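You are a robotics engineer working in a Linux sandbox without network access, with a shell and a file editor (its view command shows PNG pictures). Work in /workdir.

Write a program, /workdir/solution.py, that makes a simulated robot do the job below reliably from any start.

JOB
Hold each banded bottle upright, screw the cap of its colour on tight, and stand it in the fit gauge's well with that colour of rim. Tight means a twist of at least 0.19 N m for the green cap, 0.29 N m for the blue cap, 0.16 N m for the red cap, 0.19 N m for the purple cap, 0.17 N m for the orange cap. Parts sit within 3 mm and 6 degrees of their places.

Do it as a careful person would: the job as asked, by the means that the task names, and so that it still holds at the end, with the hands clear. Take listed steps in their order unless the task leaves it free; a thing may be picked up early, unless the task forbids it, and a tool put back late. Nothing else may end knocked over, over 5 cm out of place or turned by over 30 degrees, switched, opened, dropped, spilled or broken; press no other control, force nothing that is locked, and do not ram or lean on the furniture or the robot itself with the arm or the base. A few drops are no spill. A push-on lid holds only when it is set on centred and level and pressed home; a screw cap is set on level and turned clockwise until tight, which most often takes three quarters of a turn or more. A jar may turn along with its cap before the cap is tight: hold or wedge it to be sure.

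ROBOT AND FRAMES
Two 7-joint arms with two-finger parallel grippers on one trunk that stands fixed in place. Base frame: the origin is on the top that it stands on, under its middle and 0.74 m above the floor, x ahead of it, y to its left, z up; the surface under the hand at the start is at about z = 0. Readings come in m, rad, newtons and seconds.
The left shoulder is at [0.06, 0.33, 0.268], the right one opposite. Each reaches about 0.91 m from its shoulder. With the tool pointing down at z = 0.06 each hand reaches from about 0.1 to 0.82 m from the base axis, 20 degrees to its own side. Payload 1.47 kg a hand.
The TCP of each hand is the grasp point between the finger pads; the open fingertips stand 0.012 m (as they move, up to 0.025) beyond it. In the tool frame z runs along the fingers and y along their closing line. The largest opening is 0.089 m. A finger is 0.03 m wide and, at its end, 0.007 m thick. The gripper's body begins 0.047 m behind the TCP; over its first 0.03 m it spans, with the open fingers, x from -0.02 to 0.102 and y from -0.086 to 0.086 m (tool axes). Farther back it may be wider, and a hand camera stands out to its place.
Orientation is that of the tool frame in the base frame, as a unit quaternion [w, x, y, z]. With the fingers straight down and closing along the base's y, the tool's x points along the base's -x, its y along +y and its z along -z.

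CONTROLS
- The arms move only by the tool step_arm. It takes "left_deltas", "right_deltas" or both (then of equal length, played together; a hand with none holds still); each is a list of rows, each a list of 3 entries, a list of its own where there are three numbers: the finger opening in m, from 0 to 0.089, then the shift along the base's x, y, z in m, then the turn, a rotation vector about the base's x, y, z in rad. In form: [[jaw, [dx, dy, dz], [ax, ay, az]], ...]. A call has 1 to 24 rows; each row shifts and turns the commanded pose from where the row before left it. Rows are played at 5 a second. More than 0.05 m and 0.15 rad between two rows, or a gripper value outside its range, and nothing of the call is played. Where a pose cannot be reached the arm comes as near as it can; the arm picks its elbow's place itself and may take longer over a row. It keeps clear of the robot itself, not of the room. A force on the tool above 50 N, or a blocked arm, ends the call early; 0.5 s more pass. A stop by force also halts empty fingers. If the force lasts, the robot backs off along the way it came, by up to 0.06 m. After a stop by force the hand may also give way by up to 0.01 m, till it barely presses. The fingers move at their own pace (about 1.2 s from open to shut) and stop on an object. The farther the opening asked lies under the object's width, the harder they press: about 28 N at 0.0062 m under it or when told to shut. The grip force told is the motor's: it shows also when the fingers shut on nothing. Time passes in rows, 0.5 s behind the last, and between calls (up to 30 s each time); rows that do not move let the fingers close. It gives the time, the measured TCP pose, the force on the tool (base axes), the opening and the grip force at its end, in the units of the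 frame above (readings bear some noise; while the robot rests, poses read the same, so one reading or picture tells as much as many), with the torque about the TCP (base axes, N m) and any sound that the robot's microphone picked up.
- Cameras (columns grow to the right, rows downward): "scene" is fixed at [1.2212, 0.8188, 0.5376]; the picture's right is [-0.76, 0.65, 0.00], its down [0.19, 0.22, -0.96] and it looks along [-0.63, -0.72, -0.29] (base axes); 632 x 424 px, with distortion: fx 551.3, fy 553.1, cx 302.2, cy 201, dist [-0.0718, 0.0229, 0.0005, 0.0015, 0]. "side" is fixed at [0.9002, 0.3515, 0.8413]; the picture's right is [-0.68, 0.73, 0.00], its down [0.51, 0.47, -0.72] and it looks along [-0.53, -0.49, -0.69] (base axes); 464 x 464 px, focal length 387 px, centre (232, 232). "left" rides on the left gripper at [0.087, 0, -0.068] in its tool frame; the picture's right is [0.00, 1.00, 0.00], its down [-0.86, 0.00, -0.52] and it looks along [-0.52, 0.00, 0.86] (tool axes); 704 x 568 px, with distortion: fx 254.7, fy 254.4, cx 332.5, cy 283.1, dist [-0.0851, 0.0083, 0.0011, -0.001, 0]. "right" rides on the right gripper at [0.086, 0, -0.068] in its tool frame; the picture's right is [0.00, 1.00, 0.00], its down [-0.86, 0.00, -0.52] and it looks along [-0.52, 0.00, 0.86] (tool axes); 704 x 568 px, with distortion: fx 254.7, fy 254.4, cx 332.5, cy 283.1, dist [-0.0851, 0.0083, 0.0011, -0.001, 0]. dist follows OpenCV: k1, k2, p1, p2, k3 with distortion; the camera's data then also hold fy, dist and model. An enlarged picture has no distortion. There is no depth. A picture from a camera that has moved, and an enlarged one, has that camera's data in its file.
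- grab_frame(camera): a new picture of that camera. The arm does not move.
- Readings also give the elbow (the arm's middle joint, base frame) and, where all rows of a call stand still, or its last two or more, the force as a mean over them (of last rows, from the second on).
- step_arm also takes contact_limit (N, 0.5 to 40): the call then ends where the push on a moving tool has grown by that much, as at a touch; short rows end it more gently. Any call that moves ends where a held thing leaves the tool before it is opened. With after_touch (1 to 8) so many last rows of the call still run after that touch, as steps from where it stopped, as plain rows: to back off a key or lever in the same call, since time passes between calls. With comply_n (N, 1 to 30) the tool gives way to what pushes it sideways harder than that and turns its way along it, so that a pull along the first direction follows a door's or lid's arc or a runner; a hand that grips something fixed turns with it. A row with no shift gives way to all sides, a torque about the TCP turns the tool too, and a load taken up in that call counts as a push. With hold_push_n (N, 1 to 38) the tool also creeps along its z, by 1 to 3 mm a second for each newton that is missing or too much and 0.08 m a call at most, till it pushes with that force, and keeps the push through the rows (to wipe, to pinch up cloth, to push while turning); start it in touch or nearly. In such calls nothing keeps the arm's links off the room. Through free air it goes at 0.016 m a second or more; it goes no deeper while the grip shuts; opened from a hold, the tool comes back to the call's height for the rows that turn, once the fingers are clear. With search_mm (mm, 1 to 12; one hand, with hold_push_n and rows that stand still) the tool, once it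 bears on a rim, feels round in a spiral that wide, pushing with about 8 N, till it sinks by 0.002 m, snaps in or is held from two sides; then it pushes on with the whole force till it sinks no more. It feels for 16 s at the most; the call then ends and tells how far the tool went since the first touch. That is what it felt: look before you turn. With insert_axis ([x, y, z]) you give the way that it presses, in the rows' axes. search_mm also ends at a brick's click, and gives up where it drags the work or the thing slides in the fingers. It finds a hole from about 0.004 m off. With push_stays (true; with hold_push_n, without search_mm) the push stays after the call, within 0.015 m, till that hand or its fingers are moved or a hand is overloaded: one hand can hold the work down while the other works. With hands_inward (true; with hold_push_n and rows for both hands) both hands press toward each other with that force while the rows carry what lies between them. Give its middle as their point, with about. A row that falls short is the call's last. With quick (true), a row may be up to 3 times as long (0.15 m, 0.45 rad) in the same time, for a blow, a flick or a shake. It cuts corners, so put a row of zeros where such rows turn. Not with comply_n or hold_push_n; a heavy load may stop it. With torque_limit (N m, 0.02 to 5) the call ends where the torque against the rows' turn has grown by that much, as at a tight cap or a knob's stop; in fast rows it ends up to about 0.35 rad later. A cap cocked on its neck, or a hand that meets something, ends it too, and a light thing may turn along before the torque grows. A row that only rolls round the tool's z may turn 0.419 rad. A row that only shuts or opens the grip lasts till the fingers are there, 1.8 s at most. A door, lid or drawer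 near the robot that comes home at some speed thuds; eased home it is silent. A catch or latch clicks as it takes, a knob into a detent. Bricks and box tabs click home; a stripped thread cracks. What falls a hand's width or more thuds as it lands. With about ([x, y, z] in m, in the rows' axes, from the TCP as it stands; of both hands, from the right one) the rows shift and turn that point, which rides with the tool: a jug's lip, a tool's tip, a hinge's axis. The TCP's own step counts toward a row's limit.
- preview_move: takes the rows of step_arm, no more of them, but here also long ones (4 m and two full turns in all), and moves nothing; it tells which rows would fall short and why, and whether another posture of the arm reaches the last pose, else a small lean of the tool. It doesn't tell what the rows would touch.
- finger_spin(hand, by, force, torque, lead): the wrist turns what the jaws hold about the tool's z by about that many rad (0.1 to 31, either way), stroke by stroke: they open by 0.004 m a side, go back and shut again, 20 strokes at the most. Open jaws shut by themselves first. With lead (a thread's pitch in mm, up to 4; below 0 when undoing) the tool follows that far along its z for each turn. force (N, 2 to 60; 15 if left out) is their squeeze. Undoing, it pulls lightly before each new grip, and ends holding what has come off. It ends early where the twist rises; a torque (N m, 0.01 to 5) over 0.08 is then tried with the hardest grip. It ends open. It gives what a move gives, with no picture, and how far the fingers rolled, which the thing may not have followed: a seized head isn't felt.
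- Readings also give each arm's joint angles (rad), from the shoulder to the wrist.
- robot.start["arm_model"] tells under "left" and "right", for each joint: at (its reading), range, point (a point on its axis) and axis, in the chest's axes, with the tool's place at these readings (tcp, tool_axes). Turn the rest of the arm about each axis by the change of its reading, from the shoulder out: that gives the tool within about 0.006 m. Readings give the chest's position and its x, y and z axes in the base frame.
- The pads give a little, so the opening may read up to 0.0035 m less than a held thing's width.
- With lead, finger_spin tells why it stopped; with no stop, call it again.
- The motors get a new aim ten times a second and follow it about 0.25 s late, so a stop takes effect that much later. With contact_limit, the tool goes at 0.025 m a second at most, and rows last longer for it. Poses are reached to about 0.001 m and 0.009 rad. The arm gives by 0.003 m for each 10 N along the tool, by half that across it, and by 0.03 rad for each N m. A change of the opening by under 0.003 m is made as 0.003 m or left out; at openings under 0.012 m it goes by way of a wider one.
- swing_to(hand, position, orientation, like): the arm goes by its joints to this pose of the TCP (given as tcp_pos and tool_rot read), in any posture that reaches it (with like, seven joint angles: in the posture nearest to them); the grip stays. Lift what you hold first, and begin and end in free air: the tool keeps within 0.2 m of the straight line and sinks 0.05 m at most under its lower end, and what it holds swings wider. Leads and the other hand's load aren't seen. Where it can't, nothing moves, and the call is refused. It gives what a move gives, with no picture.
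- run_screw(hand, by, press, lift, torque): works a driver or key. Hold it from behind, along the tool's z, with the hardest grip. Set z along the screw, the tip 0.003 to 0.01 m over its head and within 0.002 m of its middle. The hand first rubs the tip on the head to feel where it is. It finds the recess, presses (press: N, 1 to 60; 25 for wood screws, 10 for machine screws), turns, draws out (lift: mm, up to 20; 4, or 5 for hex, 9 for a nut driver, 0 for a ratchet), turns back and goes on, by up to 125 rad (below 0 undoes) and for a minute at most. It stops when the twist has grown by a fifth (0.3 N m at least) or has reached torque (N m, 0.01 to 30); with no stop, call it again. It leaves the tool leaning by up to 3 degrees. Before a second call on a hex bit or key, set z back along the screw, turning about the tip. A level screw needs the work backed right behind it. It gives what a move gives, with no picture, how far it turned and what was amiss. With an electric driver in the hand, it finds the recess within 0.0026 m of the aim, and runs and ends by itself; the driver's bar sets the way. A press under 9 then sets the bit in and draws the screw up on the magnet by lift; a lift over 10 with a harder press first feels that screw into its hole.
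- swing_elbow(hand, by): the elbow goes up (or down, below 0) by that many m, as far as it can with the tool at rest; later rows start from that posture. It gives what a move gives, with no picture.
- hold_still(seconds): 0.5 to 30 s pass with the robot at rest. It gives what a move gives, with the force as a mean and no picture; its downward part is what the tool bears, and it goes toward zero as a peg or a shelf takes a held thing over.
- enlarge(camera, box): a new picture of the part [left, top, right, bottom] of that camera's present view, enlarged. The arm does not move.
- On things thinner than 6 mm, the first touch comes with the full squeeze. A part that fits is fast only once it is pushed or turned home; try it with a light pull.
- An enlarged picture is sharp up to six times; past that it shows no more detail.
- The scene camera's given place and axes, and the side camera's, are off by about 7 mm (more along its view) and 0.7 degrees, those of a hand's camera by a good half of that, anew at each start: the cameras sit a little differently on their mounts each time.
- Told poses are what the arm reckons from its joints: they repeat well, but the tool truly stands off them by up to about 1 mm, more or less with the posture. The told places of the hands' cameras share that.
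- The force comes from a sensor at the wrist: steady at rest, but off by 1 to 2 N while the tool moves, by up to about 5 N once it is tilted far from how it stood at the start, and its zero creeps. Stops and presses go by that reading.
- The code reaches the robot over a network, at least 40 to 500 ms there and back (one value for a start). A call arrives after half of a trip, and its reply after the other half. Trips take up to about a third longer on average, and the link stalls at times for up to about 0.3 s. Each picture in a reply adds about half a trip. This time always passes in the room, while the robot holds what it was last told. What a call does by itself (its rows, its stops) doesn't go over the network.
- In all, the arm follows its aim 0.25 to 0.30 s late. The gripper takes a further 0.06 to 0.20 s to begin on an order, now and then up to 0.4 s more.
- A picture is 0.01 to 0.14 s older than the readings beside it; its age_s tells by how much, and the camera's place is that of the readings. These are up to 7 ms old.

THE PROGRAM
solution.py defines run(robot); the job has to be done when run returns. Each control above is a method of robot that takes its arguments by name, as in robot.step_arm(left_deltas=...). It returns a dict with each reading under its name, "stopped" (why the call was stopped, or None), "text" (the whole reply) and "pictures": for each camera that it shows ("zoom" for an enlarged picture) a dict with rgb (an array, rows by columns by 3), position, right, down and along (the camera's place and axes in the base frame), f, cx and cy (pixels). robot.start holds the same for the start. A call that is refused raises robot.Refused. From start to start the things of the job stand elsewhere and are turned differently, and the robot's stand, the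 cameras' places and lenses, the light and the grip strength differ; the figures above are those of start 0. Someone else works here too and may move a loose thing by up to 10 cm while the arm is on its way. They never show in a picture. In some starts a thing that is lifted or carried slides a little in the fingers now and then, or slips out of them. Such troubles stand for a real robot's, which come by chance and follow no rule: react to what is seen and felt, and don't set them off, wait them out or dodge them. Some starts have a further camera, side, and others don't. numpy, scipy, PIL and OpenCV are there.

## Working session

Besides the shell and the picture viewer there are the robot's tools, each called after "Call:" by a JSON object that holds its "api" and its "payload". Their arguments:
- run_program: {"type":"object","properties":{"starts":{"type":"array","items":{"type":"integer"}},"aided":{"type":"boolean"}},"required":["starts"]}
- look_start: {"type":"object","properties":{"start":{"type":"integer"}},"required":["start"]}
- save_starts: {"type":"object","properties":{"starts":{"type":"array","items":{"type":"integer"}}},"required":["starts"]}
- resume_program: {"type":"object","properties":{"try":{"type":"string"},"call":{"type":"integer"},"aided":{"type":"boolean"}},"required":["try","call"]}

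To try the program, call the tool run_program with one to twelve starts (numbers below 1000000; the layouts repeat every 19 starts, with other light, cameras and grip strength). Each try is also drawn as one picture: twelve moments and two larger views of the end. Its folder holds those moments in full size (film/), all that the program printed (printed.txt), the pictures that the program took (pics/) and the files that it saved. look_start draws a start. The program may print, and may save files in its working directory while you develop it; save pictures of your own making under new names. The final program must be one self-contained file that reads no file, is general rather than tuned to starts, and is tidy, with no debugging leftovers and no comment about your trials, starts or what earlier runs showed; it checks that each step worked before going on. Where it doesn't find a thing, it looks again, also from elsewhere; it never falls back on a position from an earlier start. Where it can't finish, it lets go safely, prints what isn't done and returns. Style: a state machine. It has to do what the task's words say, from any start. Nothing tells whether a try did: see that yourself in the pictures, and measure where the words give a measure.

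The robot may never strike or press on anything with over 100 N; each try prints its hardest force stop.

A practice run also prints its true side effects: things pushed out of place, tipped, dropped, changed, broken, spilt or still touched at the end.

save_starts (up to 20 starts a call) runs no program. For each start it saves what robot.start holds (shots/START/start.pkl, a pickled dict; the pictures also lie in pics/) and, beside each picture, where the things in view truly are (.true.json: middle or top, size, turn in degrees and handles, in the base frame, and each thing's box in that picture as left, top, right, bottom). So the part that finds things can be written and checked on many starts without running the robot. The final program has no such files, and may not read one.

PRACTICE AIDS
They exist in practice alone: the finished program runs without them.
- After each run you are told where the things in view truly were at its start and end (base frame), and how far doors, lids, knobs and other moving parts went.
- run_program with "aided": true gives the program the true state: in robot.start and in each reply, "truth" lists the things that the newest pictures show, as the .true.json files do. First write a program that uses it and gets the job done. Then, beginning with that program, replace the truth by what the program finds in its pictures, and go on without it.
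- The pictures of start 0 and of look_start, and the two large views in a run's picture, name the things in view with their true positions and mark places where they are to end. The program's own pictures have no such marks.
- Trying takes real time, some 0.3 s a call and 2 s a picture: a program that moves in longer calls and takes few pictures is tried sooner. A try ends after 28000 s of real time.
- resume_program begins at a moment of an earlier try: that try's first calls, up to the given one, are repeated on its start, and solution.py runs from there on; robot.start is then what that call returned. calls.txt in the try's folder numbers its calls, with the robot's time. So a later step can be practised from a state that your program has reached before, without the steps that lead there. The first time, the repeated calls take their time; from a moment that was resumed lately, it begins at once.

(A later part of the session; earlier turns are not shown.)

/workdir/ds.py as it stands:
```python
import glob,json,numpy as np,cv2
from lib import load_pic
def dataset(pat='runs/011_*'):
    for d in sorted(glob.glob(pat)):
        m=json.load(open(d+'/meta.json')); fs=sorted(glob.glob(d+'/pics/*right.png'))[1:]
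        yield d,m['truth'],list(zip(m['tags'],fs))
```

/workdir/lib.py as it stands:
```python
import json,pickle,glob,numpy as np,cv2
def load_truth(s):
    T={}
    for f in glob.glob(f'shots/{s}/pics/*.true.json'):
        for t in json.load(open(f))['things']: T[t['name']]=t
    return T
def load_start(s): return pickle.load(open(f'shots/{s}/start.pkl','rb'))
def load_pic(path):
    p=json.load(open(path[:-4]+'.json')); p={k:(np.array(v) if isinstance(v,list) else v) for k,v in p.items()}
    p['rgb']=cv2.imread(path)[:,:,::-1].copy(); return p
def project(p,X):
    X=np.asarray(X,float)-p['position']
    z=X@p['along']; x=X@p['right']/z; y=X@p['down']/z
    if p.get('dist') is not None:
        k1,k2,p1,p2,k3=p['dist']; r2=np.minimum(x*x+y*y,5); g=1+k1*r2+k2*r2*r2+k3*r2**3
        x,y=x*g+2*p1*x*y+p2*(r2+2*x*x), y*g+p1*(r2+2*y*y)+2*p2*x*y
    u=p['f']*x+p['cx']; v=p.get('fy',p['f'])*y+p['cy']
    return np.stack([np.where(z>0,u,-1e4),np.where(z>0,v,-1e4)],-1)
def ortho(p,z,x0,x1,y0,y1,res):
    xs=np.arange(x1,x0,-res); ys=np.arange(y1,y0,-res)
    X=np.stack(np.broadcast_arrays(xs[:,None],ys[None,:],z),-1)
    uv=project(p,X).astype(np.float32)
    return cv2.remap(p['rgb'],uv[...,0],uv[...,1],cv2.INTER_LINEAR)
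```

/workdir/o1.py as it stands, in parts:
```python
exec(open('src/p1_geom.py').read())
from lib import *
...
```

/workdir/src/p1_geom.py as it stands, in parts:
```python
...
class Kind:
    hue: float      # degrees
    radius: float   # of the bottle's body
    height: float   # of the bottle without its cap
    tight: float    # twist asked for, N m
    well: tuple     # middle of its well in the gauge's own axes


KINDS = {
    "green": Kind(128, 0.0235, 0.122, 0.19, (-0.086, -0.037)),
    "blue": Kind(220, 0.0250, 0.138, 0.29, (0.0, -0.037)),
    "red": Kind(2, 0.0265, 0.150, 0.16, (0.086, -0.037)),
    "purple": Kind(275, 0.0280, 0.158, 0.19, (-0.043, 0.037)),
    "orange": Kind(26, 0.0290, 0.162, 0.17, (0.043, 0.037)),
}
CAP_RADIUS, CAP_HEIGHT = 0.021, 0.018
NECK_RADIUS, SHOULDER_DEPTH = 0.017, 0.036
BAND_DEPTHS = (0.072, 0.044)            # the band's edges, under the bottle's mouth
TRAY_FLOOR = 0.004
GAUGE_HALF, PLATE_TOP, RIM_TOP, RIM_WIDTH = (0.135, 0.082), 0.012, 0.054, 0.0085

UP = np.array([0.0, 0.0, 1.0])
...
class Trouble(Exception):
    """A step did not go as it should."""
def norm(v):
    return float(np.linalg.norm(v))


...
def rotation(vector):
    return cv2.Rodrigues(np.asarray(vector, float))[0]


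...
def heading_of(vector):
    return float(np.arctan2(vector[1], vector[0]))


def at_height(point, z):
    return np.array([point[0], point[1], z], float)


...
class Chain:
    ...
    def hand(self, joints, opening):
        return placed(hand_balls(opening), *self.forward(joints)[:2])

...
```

View /workdir/v/a.png

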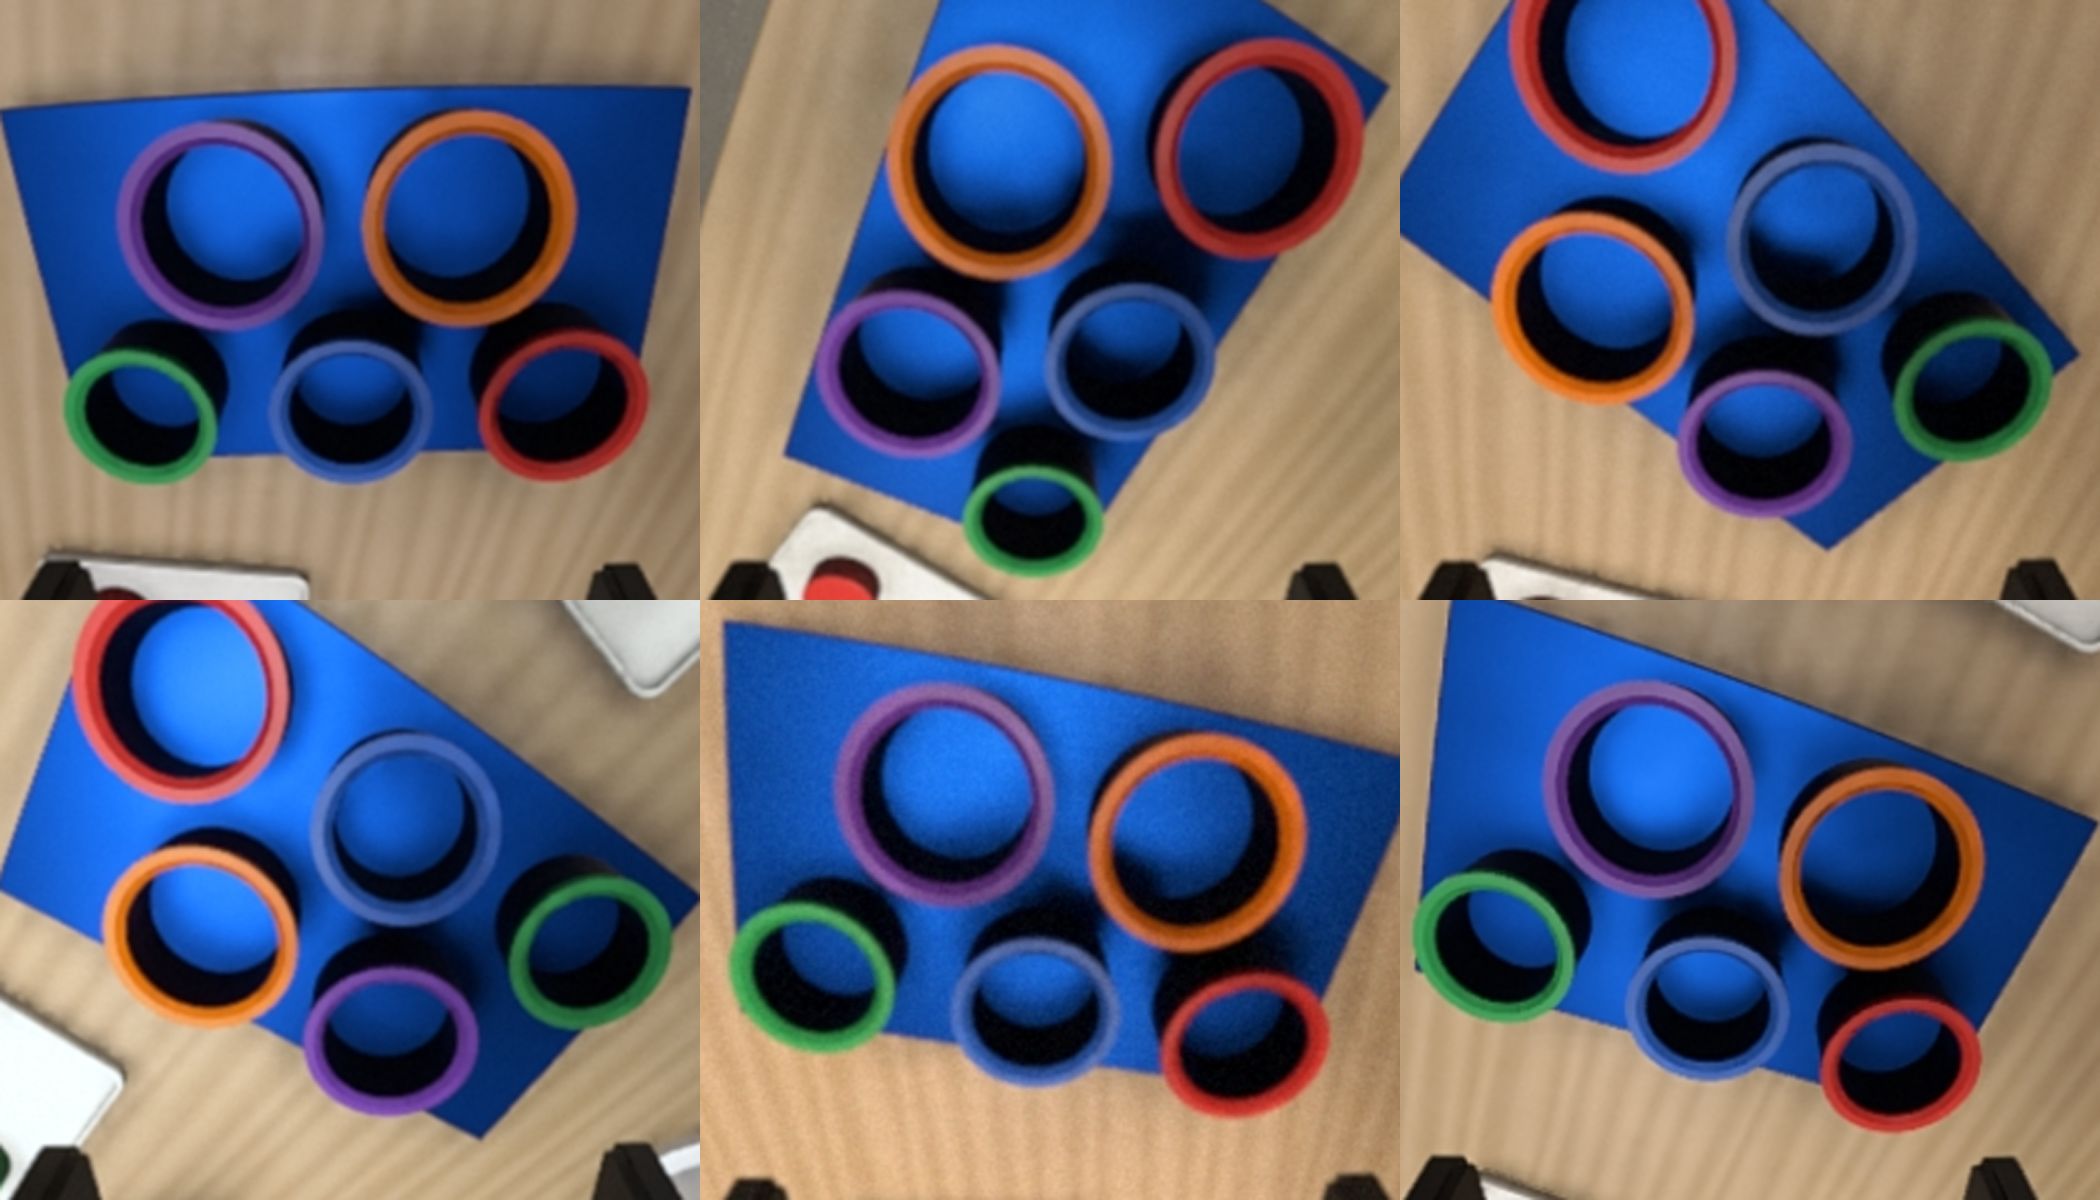

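```bash
cd /workdir && cat > src/p3_vision.py <<'E'


def ramp(values, low, high):
    return np.clip((values - low) / (high - low), 0.0, 1.0)


def sample(image, pixels):
    """Image values at fractional pixels, which may come in any shape (..., 2)."""
    flat = pixels.reshape(-1, 2).astype(np.float32)
    padded = np.resize(flat, (len(flat) // 1024 + 1, 1024, 2))
    values = cv2.remap(image, padded, None, cv2.INTER_LINEAR, borderMode=cv2.BORDER_CONSTANT)
    return values.reshape(-1, *image.shape[2:])[:len(flat)].reshape(*pixels.shape[:-1], *image.shape[2:])


def grid(middle, half, pitch):
    """Points on a level square round `middle`."""
    steps = np.arange(-round(half / pitch), round(half / pitch) + 1) * pitch
    return middle + np.stack(np.broadcast_arrays(steps[:, None], steps[None, :], 0.0), axis=-1)


class View:
    """A picture with its camera. `mount` is the shared estimate of the camera's shift and turn on the hand."""

    def __init__(self, picture, mount):
        self.rgb = picture["rgb"].astype(np.float32) / 255
        self.hsv = cv2.cvtColor(cv2.GaussianBlur(self.rgb, (0, 0), 0.7), cv2.COLOR_RGB2HSV)
        self.told_position = np.array(picture["position"], float)
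        self.told_axes = np.array([picture["right"], picture["down"], picture["along"]], float).T
        self.focal = np.array([picture["f"], picture.get("fy", picture["f"])])
        self.centre = np.array([picture["cx"], picture["cy"]])
        self.dist = picture.get("dist", np.zeros(5))
        self.mount, self.masks = mount, {}

    @property
    def position(self):
        return self.told_position + self.told_axes @ self.mount[:3]

    def project(self, points, mount=None):
        mount = self.mount if mount is None else mount
        local = ((points - self.told_position) @ self.told_axes - mount[:3]) @ rotation(mount[3:])
        depth = np.maximum(local[..., 2], 1e-6)
        x, y = np.clip(local[..., 0] / depth, -3, 3), np.clip(local[..., 1] / depth, -3, 3)
        k1, k2, p1, p2, k3 = self.dist
        r2 = np.minimum(x * x + y * y, 5.0)
        gain = 1 + k1 * r2 + k2 * r2 ** 2 + k3 * r2 ** 3
        return np.stack([x * gain + 2 * p1 * x * y + p2 * (r2 + 2 * x * x),
                         y * gain + 2 * p2 * x * y + p1 * (r2 + 2 * y * y)], axis=-1) * self.focal + self.centre

    def mask(self, colour):
        """How surely each pixel has that colour, from 0 to 1."""
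        if colour not in self.masks:
            hue, saturation, value = cv2.split(self.hsv)
            kind = KINDS[colour]
            off = np.abs((hue - kind.hue + 180) % 360 - 180)
            self.masks[colour] = (ramp(off, kind.spread + 3, kind.spread - 3) * ramp(value, 0.05, 0.11)
                                  * ramp(saturation, kind.pale - 0.06, kind.pale + 0.06)).astype(np.float32)
        return self.masks[colour]


def arc(radius, z, first=-180, last=180, count=24):
    """Points round an upright axis; angle 0 is towards the camera."""
    angles = np.radians(first + (last - first) * (np.arange(count) + 0.5) / count)
    return np.column_stack([radius * np.cos(angles), radius * np.sin(angles), np.full(count, z)])


def facing(view, feet, template):
    """A template set at each foot and turned to face the camera."""
    towards = view.position[:2] - feet[..., :2]
    angle = np.arctan2(towards[..., 1], towards[..., 0])[..., None]
    x, y, z = template.T
    turned = np.broadcast_arrays(np.cos(angle) * x - np.sin(angle) * y, np.sin(angle) * x + np.cos(angle) * y, z)
    return feet[..., None, :] + np.stack(turned, axis=-1)


class Shape:
    """A round coloured part: points that show its colour, points that do not, and its outline.

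    All are given from its foot. An edge is (points on it, the same points a little further off the colour).
    """

    def __init__(self, colour, inside, outside, edges):
        self.colour, self.inside, self.outside = colour, np.vstack(inside), np.vstack(outside)
        self.edge, self.beyond = (np.vstack(part) for part in zip(*edges))
        self.height = float(self.inside[:, 2].mean())

    def score(self, view, feet):
        """How well the part would explain the picture at each foot, up to 1."""
        mask = view.mask(self.colour)
        near = cv2.dilate(mask, np.ones((7, 7), np.uint8))
        likely = sample(near, view.project(facing(view, feet, self.inside[::len(self.inside) // 4]))).mean(-1) > 0.3
        scores = np.zeros(feet.shape[:-1])
        inside, outside = (sample(mask, view.project(facing(view, feet[likely], points))).mean(-1)
                           for points in (self.inside, self.outside))
        scores[likely] = inside - outside
        return scores

    def search(self, view, foot, half):
        """Best-scoring foot near the given one, and its score."""
        for span, pitch in ((half, 0.003), (0.004, 0.001)):
            feet = grid(foot, span, pitch)
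            scores = cv2.GaussianBlur(self.score(view, feet), (0, 0), 0.002 / pitch * 0.6)
            foot = feet.reshape(-1, 3)[scores.argmax()]
        return foot, float(self.score(view, foot[None])[0])

    def fit(self, view, foot):
        """Moves the foot, level, till the outline lies on the picture's edges; also gives the share that does."""
        steps, mask, share = np.arange(-3, 3.1, 0.5), view.mask(self.colour), 0.0
        for _ in range(4):
            points = facing(view, foot, self.edge)
            pixels = view.project(points)
            along = view.project(points + 0.001 * np.cross(UP, points - foot) / CAP_RADIUS) - pixels
            normals = along[:, ::-1] * [1, -1] / np.linalg.norm(along, axis=1)[:, None]
            normals *= np.sign((normals * (view.project(facing(view, foot, self.beyond)) - pixels)).sum(1))[:, None]
            across = pixels[:, None] + steps[None, :, None] * normals[:, None]
            coloured = sample(mask, across)
            change = np.linalg.norm(np.diff(sample(view.rgb, across), axis=1), axis=2)
            weights = change ** 3 + 1e-12
            offsets = weights @ (steps[:-1] + 0.25) / weights.sum(1)
            good = (coloured[:, :3].mean(1) - coloured[:, -2:].mean(1) > 0.4) & (change.sum(1) > 0.08)
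            if good.sum() < 10:
                return foot, 0.0
            slopes = [((view.project(points + 0.001 * axis) - pixels) * normals).sum(1) for axis in np.eye(3)[:2]]
            design, offsets = np.column_stack([*slopes, np.ones(len(points))])[good], offsets[good]
            solution = np.zeros(3)
            for _ in range(4):
                trust = 1 / (1 + ((offsets - design @ solution) / 0.6) ** 2)
                solution = np.linalg.solve(design.T * trust @ design + np.diag([0.05, 0.05, 4.0]), design.T * trust @ offsets)
            foot = foot + 0.001 * np.array([*solution[:2], 0.0])
            share = float((np.abs(offsets - design @ solution) < 0.9).sum() / len(points))
        return foot, share

    def locate(self, view, foot, half=0.012):
        """Its foot near the given one, or None if the picture does not show it clearly there."""
        foot, score = self.search(view, foot, half)
        if score < 0.4:
            return None
        foot, share = self.fit(view, foot)
        return foot if share > 0.45 else None


def cap_shape(colour):
    radius, top = CAP_RADIUS, CAP_HEIGHT
    return Shape(colour, [arc(radius - 0.004, top, count=16), arc(radius / 3, top, count=4)],
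                 [arc(radius + 0.005, 0, -90, 90, 10), arc(radius + 0.005, top, 90, 270, 10)],
                 [(arc(radius, 0, -80, 80), arc(radius + 0.001, 0, -80, 80)),
                  (arc(radius, top, 90, 270), arc(radius + 0.001, top, 90, 270))])


def rim_shape(colour):
    inner, top = KINDS[colour].radius + 0.0015, RIM_TOP - WELL_FLOOR
    outer, low = inner + RIM_WIDTH, top - 0.004
    return Shape(colour, [arc((inner + outer) / 2, top - 0.001)],
                 [arc(outer + 0.004, low, -90, 90, 8), arc(outer + 0.004, top, 90, 270, 8), arc(inner - 0.005, low, count=16)],
                 [(arc(outer, low, -80, 80), arc(outer + 0.001, low, -80, 80)),
                  (arc(outer, top, 90, 270), arc(outer + 0.001, top, 90, 270)),
                  (arc(inner, low, 90, 270), arc(inner - 0.001, low, 90, 270))])


def band_shape(colour):
    radius = KINDS[colour].radius
    low, high = KINDS[colour].height - np.array(BAND_DEPTHS)
    beside = [(0, side * (radius + 0.006), z) for side in (-1, 1) for z in np.linspace(low, high, 4)]
    return Shape(colour, [arc(radius, z, -80, 80, 9) for z in np.linspace(low + 0.004, high - 0.004, 4)],
                 [arc(radius, low - 0.007, -70, 70, 8), arc(radius, high + 0.007, -45, 45, 5), beside],
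                 [(arc(radius, low, -85, 85, 36), arc(radius, low - 0.001, -85, 85, 36)),
                  (arc(radius, high, -55, 55, 16), arc(radius, high + 0.001, -55, 55, 16))])


CAPS, RIMS, BANDS = ({colour: make(colour) for colour in KINDS} for make in (cap_shape, rim_shape, band_shape))
RING_COLOURS = [colour for colour in KINDS if colour != "blue"]   # the blue rim is lost against the blue plate
TABLE_GRID = grid(np.array([0.45, -0.2, 0.0]), 0.6, 0.004)


def evidence(shape, views, z):
    """Score of a shape all over the table: its best view, helped by its second best."""
    scores = np.sort([np.zeros(TABLE_GRID.shape[:2])] + [shape.score(view, TABLE_GRID + z * UP) for view in views], axis=0)
    return scores[-1] + 0.5 * np.maximum(scores[-2], 0)


def wells_at(middle, heading):
    return {colour: at_height(middle, WELL_FLOOR) + rotation(heading * UP) @ [*kind.well, 0] for colour, kind in KINDS.items()}


def gauge_pose(wells):
    """Middle and heading of the gauge whose wells best fit the given ones (two or more)."""
    model = np.array([complex(*KINDS[colour].well) for colour in wells])
    seen = np.array([complex(*well[:2]) for well in wells.values()])
    heading = np.angle(((seen - seen.mean()) * np.conj(model - model.mean())).sum())
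    middle = seen.mean() - np.exp(1j * heading) * model.mean()
    return np.array([middle.real, middle.imag, 0.0]), float(heading)


def outside_box(points, middle, heading, half):
    """Level distance from points to a rectangle."""
    local = np.abs(((points - middle) @ rotation(heading * UP))[..., :2]) - half
    return np.linalg.norm(np.maximum(local, 0), axis=-1)


def find_gauge(views):
    """The wells' rough places from the pattern of their rims, or None."""
    maps = {colour: cv2.dilate(evidence(RIMS[colour], views, WELL_FLOOR), np.ones((3, 3))) for colour in RING_COLOURS}
    best, wells = 1.2, None
    for heading in np.radians(np.arange(0, 360, 3)):
        offsets = wells_at(np.zeros(3), heading)
        total = sum(np.roll(maps[colour], -np.round(offsets[colour][:2] / 0.004).astype(int), (0, 1)) for colour in maps)
        if total.max() > best:
            best, wells = total.max(), wells_at(TABLE_GRID.reshape(-1, 3)[total.argmax()], heading)
    return wells


def find_loose(shape, views, z, wells):
    """The rough foot of a cap or a bottle anywhere off the gauge, or None."""
    scores = evidence(shape, views, z)
    scores[outside_box(TABLE_GRID, *gauge_pose(wells), GAUGE_HALF) < 0.012] = 0
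    return TABLE_GRID.reshape(-1, 3)[scores.argmax()] + z * UP if scores.max() > 0.5 else None


def calibrate(views, marks):
    """Finds how the camera sits on the hand from marks (shape, foot) seen in many views; returns their feet."""
    mount, feet = views[0].mount, np.array([foot for _, foot in marks])
    lifts = np.array([shape.height * UP for shape, _ in marks])
    for half in (0.024, 0.006):
        sightings = []
        for view in views:
            found = {i: shape.locate(view, feet[i], half) for i, (shape, _) in enumerate(marks)
                     if norm(feet[i] - view.position) < 0.5}
            seen = [i for i in found if found[i] is not None]
            if seen:
                sightings.append((view, seen, view.project(np.array([found[i] for i in seen]) + lifts[seen])))
        if sum(len(seen) for _, seen, _ in sightings) < 3 * len(marks):
            raise Trouble("too few marks were seen to calibrate the camera")

        def misfit(values):
            points = feet + lifts + np.pad(values[6:].reshape(-1, 2), ((0, 0), (0, 1)))
            errors = [(view.project(points[seen], values[:6]) - pixels).ravel() for view, seen, pixels in sightings]
            return np.concatenate([*errors, values[:3] / 0.02, values[3:6] / 0.025, values[6:] / 0.2])

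        result = least_squares(misfit, np.r_[mount, np.zeros(2 * len(marks))], loss="soft_l1", f_scale=0.4, x_scale=0.001)
        mount[:] = result.x[:6]
        feet[:, :2] += result.x[6:].reshape(-1, 2)
    calibrate.info = (sightings, result)
    return feet
E
python3 - <<'E'
s=open('src/p1_geom.py').read()
a=s.index("    hue: float"); b=s.index("CAP_RADIUS, CAP")
s=s[:a]+'''    hue: float      # degrees
    spread: float   # how far the hue may be off
    pale: float     # least saturation
    radius: float   # of the bottle's body
    height: float   # of the bottle without its cap
    tight: float    # twist asked for, N m
    well: tuple     # middle of its well in the gauge's own axes


KINDS = {
    "green": Kind(128, 42, 0.22, 0.0235, 0.122, 0.19, (-0.086, -0.037)),
    "blue": Kind(220, 24, 0.28, 0.0250, 0.138, 0.29, (0.0, -0.037)),
    "red": Kind(357, 16, 0.36, 0.0265, 0.150, 0.16, (0.086, -0.037)),
    "purple": Kind(286, 40, 0.20, 0.0280, 0.158, 0.19, (-0.043, 0.037)),
    "orange": Kind(25, 11, 0.60, 0.0290, 0.162, 0.17, (0.043, 0.037)),
}
'''+s[b:]
s=s.replace("GAUGE_HALF, PLATE_TOP, RIM_TOP, RIM_WIDTH = (0.135, 0.082), 0.012, 0.054, 0.0085","GAUGE_HALF, WELL_FLOOR, RIM_TOP, RIM_WIDTH = (0.135, 0.082), 0.014, 0.054, 0.007")
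open('src/p1_geom.py','w').write(s)
E
sed -i 's/PLATE_TOP/WELL_FLOOR/' src/dev_job1.py src/dev_t2.py
cat > v1.py <<'E'
exec(open('src/p1_geom.py').read()); exec(open('src/p3_vision.py').read())
from ds import *
import time,sys
np.set_printoptions(precision=1,suppress=True,linewidth=220)
def tfoot(T,n): t=T[n]; return np.array([*t['centre'][:2],t['foot_top_z'][0]])
for d,T,fs in dataset():
    t0=time.time(); mount=np.zeros(6); V=[(t,View(load_pic(f),mount)) for t,f in fs]
    over=[v for t,v in V if t=='over']
    wells=find_gauge(over); caps={c:find_loose(CAPS[c],over[:1],TRAY_FLOOR,wells) for c in KINDS}
    g=T['fit gauge']; TW=wells_at(np.array(g['centre']),np.radians(g['yaw']))
    print(d,'coarse',np.array([norm(wells[c]-TW[c]) for c in KINDS])*1000,np.array([norm(caps[c]-tfoot(T,c+' cap')) if caps[c] is not None else -1 for c in KINDS])*1000,round(time.time()-t0,1))
    marks=[(RIMS[c],wells[c]) for c in RING_COLOURS]+[(CAPS[c],caps[c]) for c in KINDS]
    feet=calibrate([v for t,v in V[:9]],marks); S,res=calibrate.info
    print('  mount',mount[:3]*1000,np.degrees(mount[3:])*10,'n',sum(len(s[1]) for s in S),'rms %.2f'%np.sqrt(np.mean(res.fun[:-24]**2)),'err',((feet-np.array([TW[c] for c in RING_COLOURS]+[tfoot(T,c+' cap') for c in KINDS]))[:,:2]*1000).ravel(),round(time.time()-t0,1))
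    W=dict(zip(RING_COLOURS,feet)); m,h=gauge_pose(W); print('  local',np.array([((W[c]-m)@rotation(h*UP))[:2]*1000 for c in W]).ravel())
    o=[]
    for c in KINDS:
        f=find_loose(BANDS[c],[v for t,v in V[:7]],.002,W); tf=tfoot(T,c+' banded bottle'); o.append(f'{c[0]} '+('none' if f is None else '%.0f'%(1000*norm((f-tf)[:2]))))
        for t,v in V:
            if t==c:
                f0,sc=BANDS[c].search(v,tf,.012); f1,sh=BANDS[c].fit(v,f0); e=rotation(-heading_of(v.position-tf)*UP); o.append(f'[{sc:.2f} {sh:.2f} {(e@(f0-tf))[:2]*1000} {(e@(f1-tf))[:2]*1000}]')
    print('  ',*o,round(time.time()-t0,1))
E
python3 v1.py
```

```text
runs/011_start100 coarse [7.1 3.1 3.1 4.8 1.7] [2.  2.8 2.2 1.  4. ] 2.7
  mount [ 2.2 -0.3 -5.6] [-2.4  0.4 -3.2] n 47 rms 0.28 err [-0.4  2.  -2.2 -1.5  0.8  0.4 -0.1 -1.4 -0.7 -0.5  0.2 -1.2 -0.7 -0.3 -0.9 -0.7 -0.6 -0.7] 4.6
  local [-87.9 -37.9  87.9 -37.9 -44.   37.9  44.   37.9]
   g 6 [0.81 0.85 [0. 0.] [0.3 0.4]] b 2 [0.74 0.83 [2.2 0.2] [ 2.8 -0.2]] r 3 p 15 [0.72 0.85 [4.1 0.5] [ 4.  -0.6]] o 9 8.6
runs/011_start1001 coarse [11.1 11.2 12.   8.4  9.1] [11.  11.2 13.  12.6 10. ] 2.3
  mount [ 6.8  4.8 -1.3] [-1.6  3.3  2.6] n 49 rms 0.29 err [-1.   2.1 -2.9 -0.6 -0.1  0.7 -1.3 -0.8 -1.  -0.1 -0.8 -0.1 -0.9 -0.5 -1.4 -0.2 -0.4  0.2] 4.4
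  local [-87.5 -37.7  87.6 -37.7 -43.9  37.7  43.9  37.7]
   g 2 [0.85 0.87 [ 2.  -1.1] [ 2.1 -0.9]] b 7 r 4 [0.83 0.88 [5.  0.1] [ 6.2 -0.3]] p 4 o 10 [0.74 0.87 [ 9.5 -0. ] [10. -1.]] 8.2
runs/011_start19 coarse [6.2 4.3 8.4 2.  4.5] [2.  1.4 2.2 1.4 4.1] 2.4
  mount [ 2.9  0.3 -3.7] [ 1.1  1.2 -1.7] n 46 rms 0.18 err [-0.6  1.   1.  -2.6  1.4  1.2  2.4 -0.9  1.5 -0.5  1.5 -0.9  1.4 -0.7  1.5 -0.5  1.6 -0.1] 4.5
  local [-87.7 -37.9  87.8 -37.9 -44.1  37.9  44.   37.8]
   g 5 [0.78 0.83 [0. 0.] [-0.6 -0.3]] b 1 r 1 p 9 [0.66 0.79 [4.7 1.7] [5.3 0.5]] o 6 [0.71 0.81 [6. 1.] [6.1 0.7]] 8.3
runs/011_start20 coarse [2.2 2.3 6.8 4.1 6.1] [2.  3.6 2.2 2.2 3. ] 2.5
  mount [ 1.9  0.4 -3.8] [ 3.1  0.8 -0.2] n 37 rms 0.25 err [ 3.4 -1.6  2.1  2.4  1.  -1.4  0.5  0.8  1.5  0.5  1.5  0.8  0.8  1.1  1.7  1.4  1.1  1. ] 4.2
  local [-88.  -38.1  88.1 -38.  -44.1  38.1  44.1  38. ]
   g 5 b 5 [0.61 0.73 [-1.  0.] [-1.2 -0.7]] r 4 p 4 [0.63 0.75 [5. 0.] [ 5.7 -0.4]] o 2 [0.80 0.85 [ 3.5 -0.9] [ 4.1 -0.6]] 7.9
runs/011_start23 coarse [5.1 5.1 5.1 5.1 5.1] [7.1 6.7 9.4 6.4 8.2] 2.3
  mount [ 0.8 -0.3 -1.6] [-8.2  0.6  2.5] n 45 rms 0.22 err [-1.1 -2.   2.3  0.4 -1.4  0.3  0.6  1.5 -0.5  0.3 -0.5  0.8 -0.6  0.3 -0.6  0.6 -0.2  0.7] 4.4
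  local [-88.  -38.   88.  -37.9 -44.1  38.   44.1  37.9]
   g 3 b 3 [0.76 0.87 [ 1.3 -0.6] [ 1.  -0.5]] r 2 [0.81 0.83 [ 3. -0.] [3.  0.1]] p 3 [0.62 0.77 [4.7 1.7] [4.1 0.1]] o 6 8.2
runs/011_start26 coarse [4.8 3.7 3.  5.2 4.5] [4.2 5.4 0.  3.2 4.5] 2.3
  mount [-1.4 -0.2 10.4] [ 1.9 -1.5 -4.1] n 41 rms 0.14 err [-2.8 -1.   1.1 -0.7 -1.9  1.   0.1  1.1 -1.5 -0.5 -0.7 -0.1 -1.  -0.6 -0.9  0.1 -1.4  0.3] 4.2
  local [-88.  -38.   87.9 -37.9 -44.   37.9  44.1  37.9]
   g 6 b 3 [0.72 0.90 [-0.7  1.9] [-0.2  1.1]] r 1 p 6 [0.75 0.87 [3. 1.] [3.5 0.4]] o 4 [0.74 0.85 [5. 1.] [5.1 0.1]] 7.8
runs/011_start28 coarse [2. 2. 2. 2. 2.] [ 5.4  7.2  5.8  5.4 12.2] 2.3
  mount [ 2.   3.9 -4. ] [ 4.6 -2.7  3.7] n 44 rms 0.18 err [ 0.9 -2.2  4.1  1.1  0.1 -0.   1.9  1.6  1.4 -0.2  1.3  0.5  1.6  0.6  1.   0.   0.9  0.4] 4.3
  local [-88.2 -38.   88.3 -38.  -44.2  38.1  44.2  37.9]
   g 7 [0.84 0.88 [-0.3 -0.9] [-0.5 -0.5]] b 1 [0.80 0.92 [ 1. -1.] [ 1.3 -0.9]] r 2 [0.78 0.88 [ 3.2 -0.1] [ 3.  -0.5]] p 1 o 2 8.0
runs/011_start31 coarse [3.3 3.6 4.5 4.7 5.1] [10.6  6.4  9.9  9.4 10.8] 2.5
  mount [ 1.3  3.7 -1.3] [-1.8 -2.6 -1.4] n 45 rms 0.34 err [-1.7  0.3  2.  -1.9  0.2  1.6  2.2  0.4  0.7  1.1  0.8  0.7  1.4  0.9  0.9  0.3  1.7  0.5] 4.5
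  local [-88.1 -38.   88.1 -38.  -44.1  38.   44.1  38. ]
   g 6 [0.85 0.87 [-2.  0.] [-1.9  0.4]] b 4 [0.70 0.83 [1. 1.] [0.9 0.3]] r 1 p 3 o 17 [0.70 0.79 [5.  0.7] [ 5.2 -0.5]] 8.3
runs/011_start32 coarse [6.4 5.7 5.3 4.9 4.2] [1.4 2.2 2.2 0.  2.2] 2.9
  mount [-0.6 -0.2  1.8] [ 3.4 -0.   3.5] n 50 rms 0.26 err [ 1.6  1.6 -1.  -1.5  2.5 -0.1  0.9 -1.8  0.7 -0.1  1.   0.4  1.2  0.4  0.6 -0.1  1.4  0.5] 4.7
  local [-87.9 -37.8  88.  -37.8 -44.1  37.8  44.1  37.8]
   g 5 [0.82 0.87 [-1. -1.] [-1.3 -0.6]] b 1 r 2 [0.86 0.85 [ 1.4 -0.1] [ 1.8 -0.3]] p 0 o 14 [0.74 0.87 [6.  1.1] [5.9 0.1]] 8.4
runs/011_start33 coarse [6.  6.7 7.7 7.5 8.2] [7.  2.8 6.1 6.3 7. ] 2.3
  mount [-3.   4.3  1.5] [-2.6  1.9  4.6] n 46 rms 0.23 err [-1.4 -1.9  1.8  0.3 -1.9  0.2  0.1  1.3  0.5  0.1 -0.1 -0.4  0.3 -0.6  0.1  0.   0.6 -0.2] 4.3
  local [-87.9 -37.9  87.9 -37.9 -44.1  38.   44.1  37.8]
   g 6 b 1 r 4 [0.81 0.85 [2.2 0.2] [2.3 0.3]] p 7 [0.76 0.85 [ 4.  -0.1] [ 4.5 -0.3]] o 6 [0.55 0.73 [6.  1.9] [5.4 0. ]] 7.8
runs/011_start35 coarse [11.4 12.8 14.3 12.5 13.9] [5.4 5.8 3.6 2.2 4. ] 2.5
  mount [ 3.7  0.1 -6.4] [-0.9  3.9 -3.1] n 40 rms 0.37 err [-0.3  3.2 -2.7  0.3  0.6  1.3 -0.7 -0.1 -0.9  0.7 -1.2  0.3 -0.9  1.  -1.7  0.8 -0.4  0.5] 4.4
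  local [-87.9 -37.9  87.9 -37.9 -43.9  38.   43.9  37.8]
   g 2 b 1 r 1 [0.79 0.87 [2. 1.] [1.7 0.7]] p 12 [0.75 0.87 [3.7 1.5] [4.1 0.7]] o 5 [0.66 0.88 [2.5 1.9] [3.3 1.8]] 8.2
runs/011_start36 coarse [5.6 2.6 0.5 5.  3. ] [1.  2.2 2.2 1.4 3.2] 2.3
  mount [-1.6 -1.7 -0.8] [ 0.8  2.1 -2.6] n 37 rms 0.14 err [ 2.4 -1.2  0.2  1.8  0.2 -1.7 -0.9  0.1  0.1 -0.2  0.3 -0.3  0.5 -0.6 -0.1  0.1  0.7 -0.3] 4.0
  local [-87.9 -38.   87.9 -37.9 -44.   38.   44.   37.9]
   g 5 [0.82 0.88 [-1.  1.] [-1.1  0.3]] b 4 [0.85 0.87 [0.8 0.7] [1.3 0.2]] r 7 p 4 [0.75 0.83 [3.8 1.3] [4.2 0.7]] o 6 7.7
```

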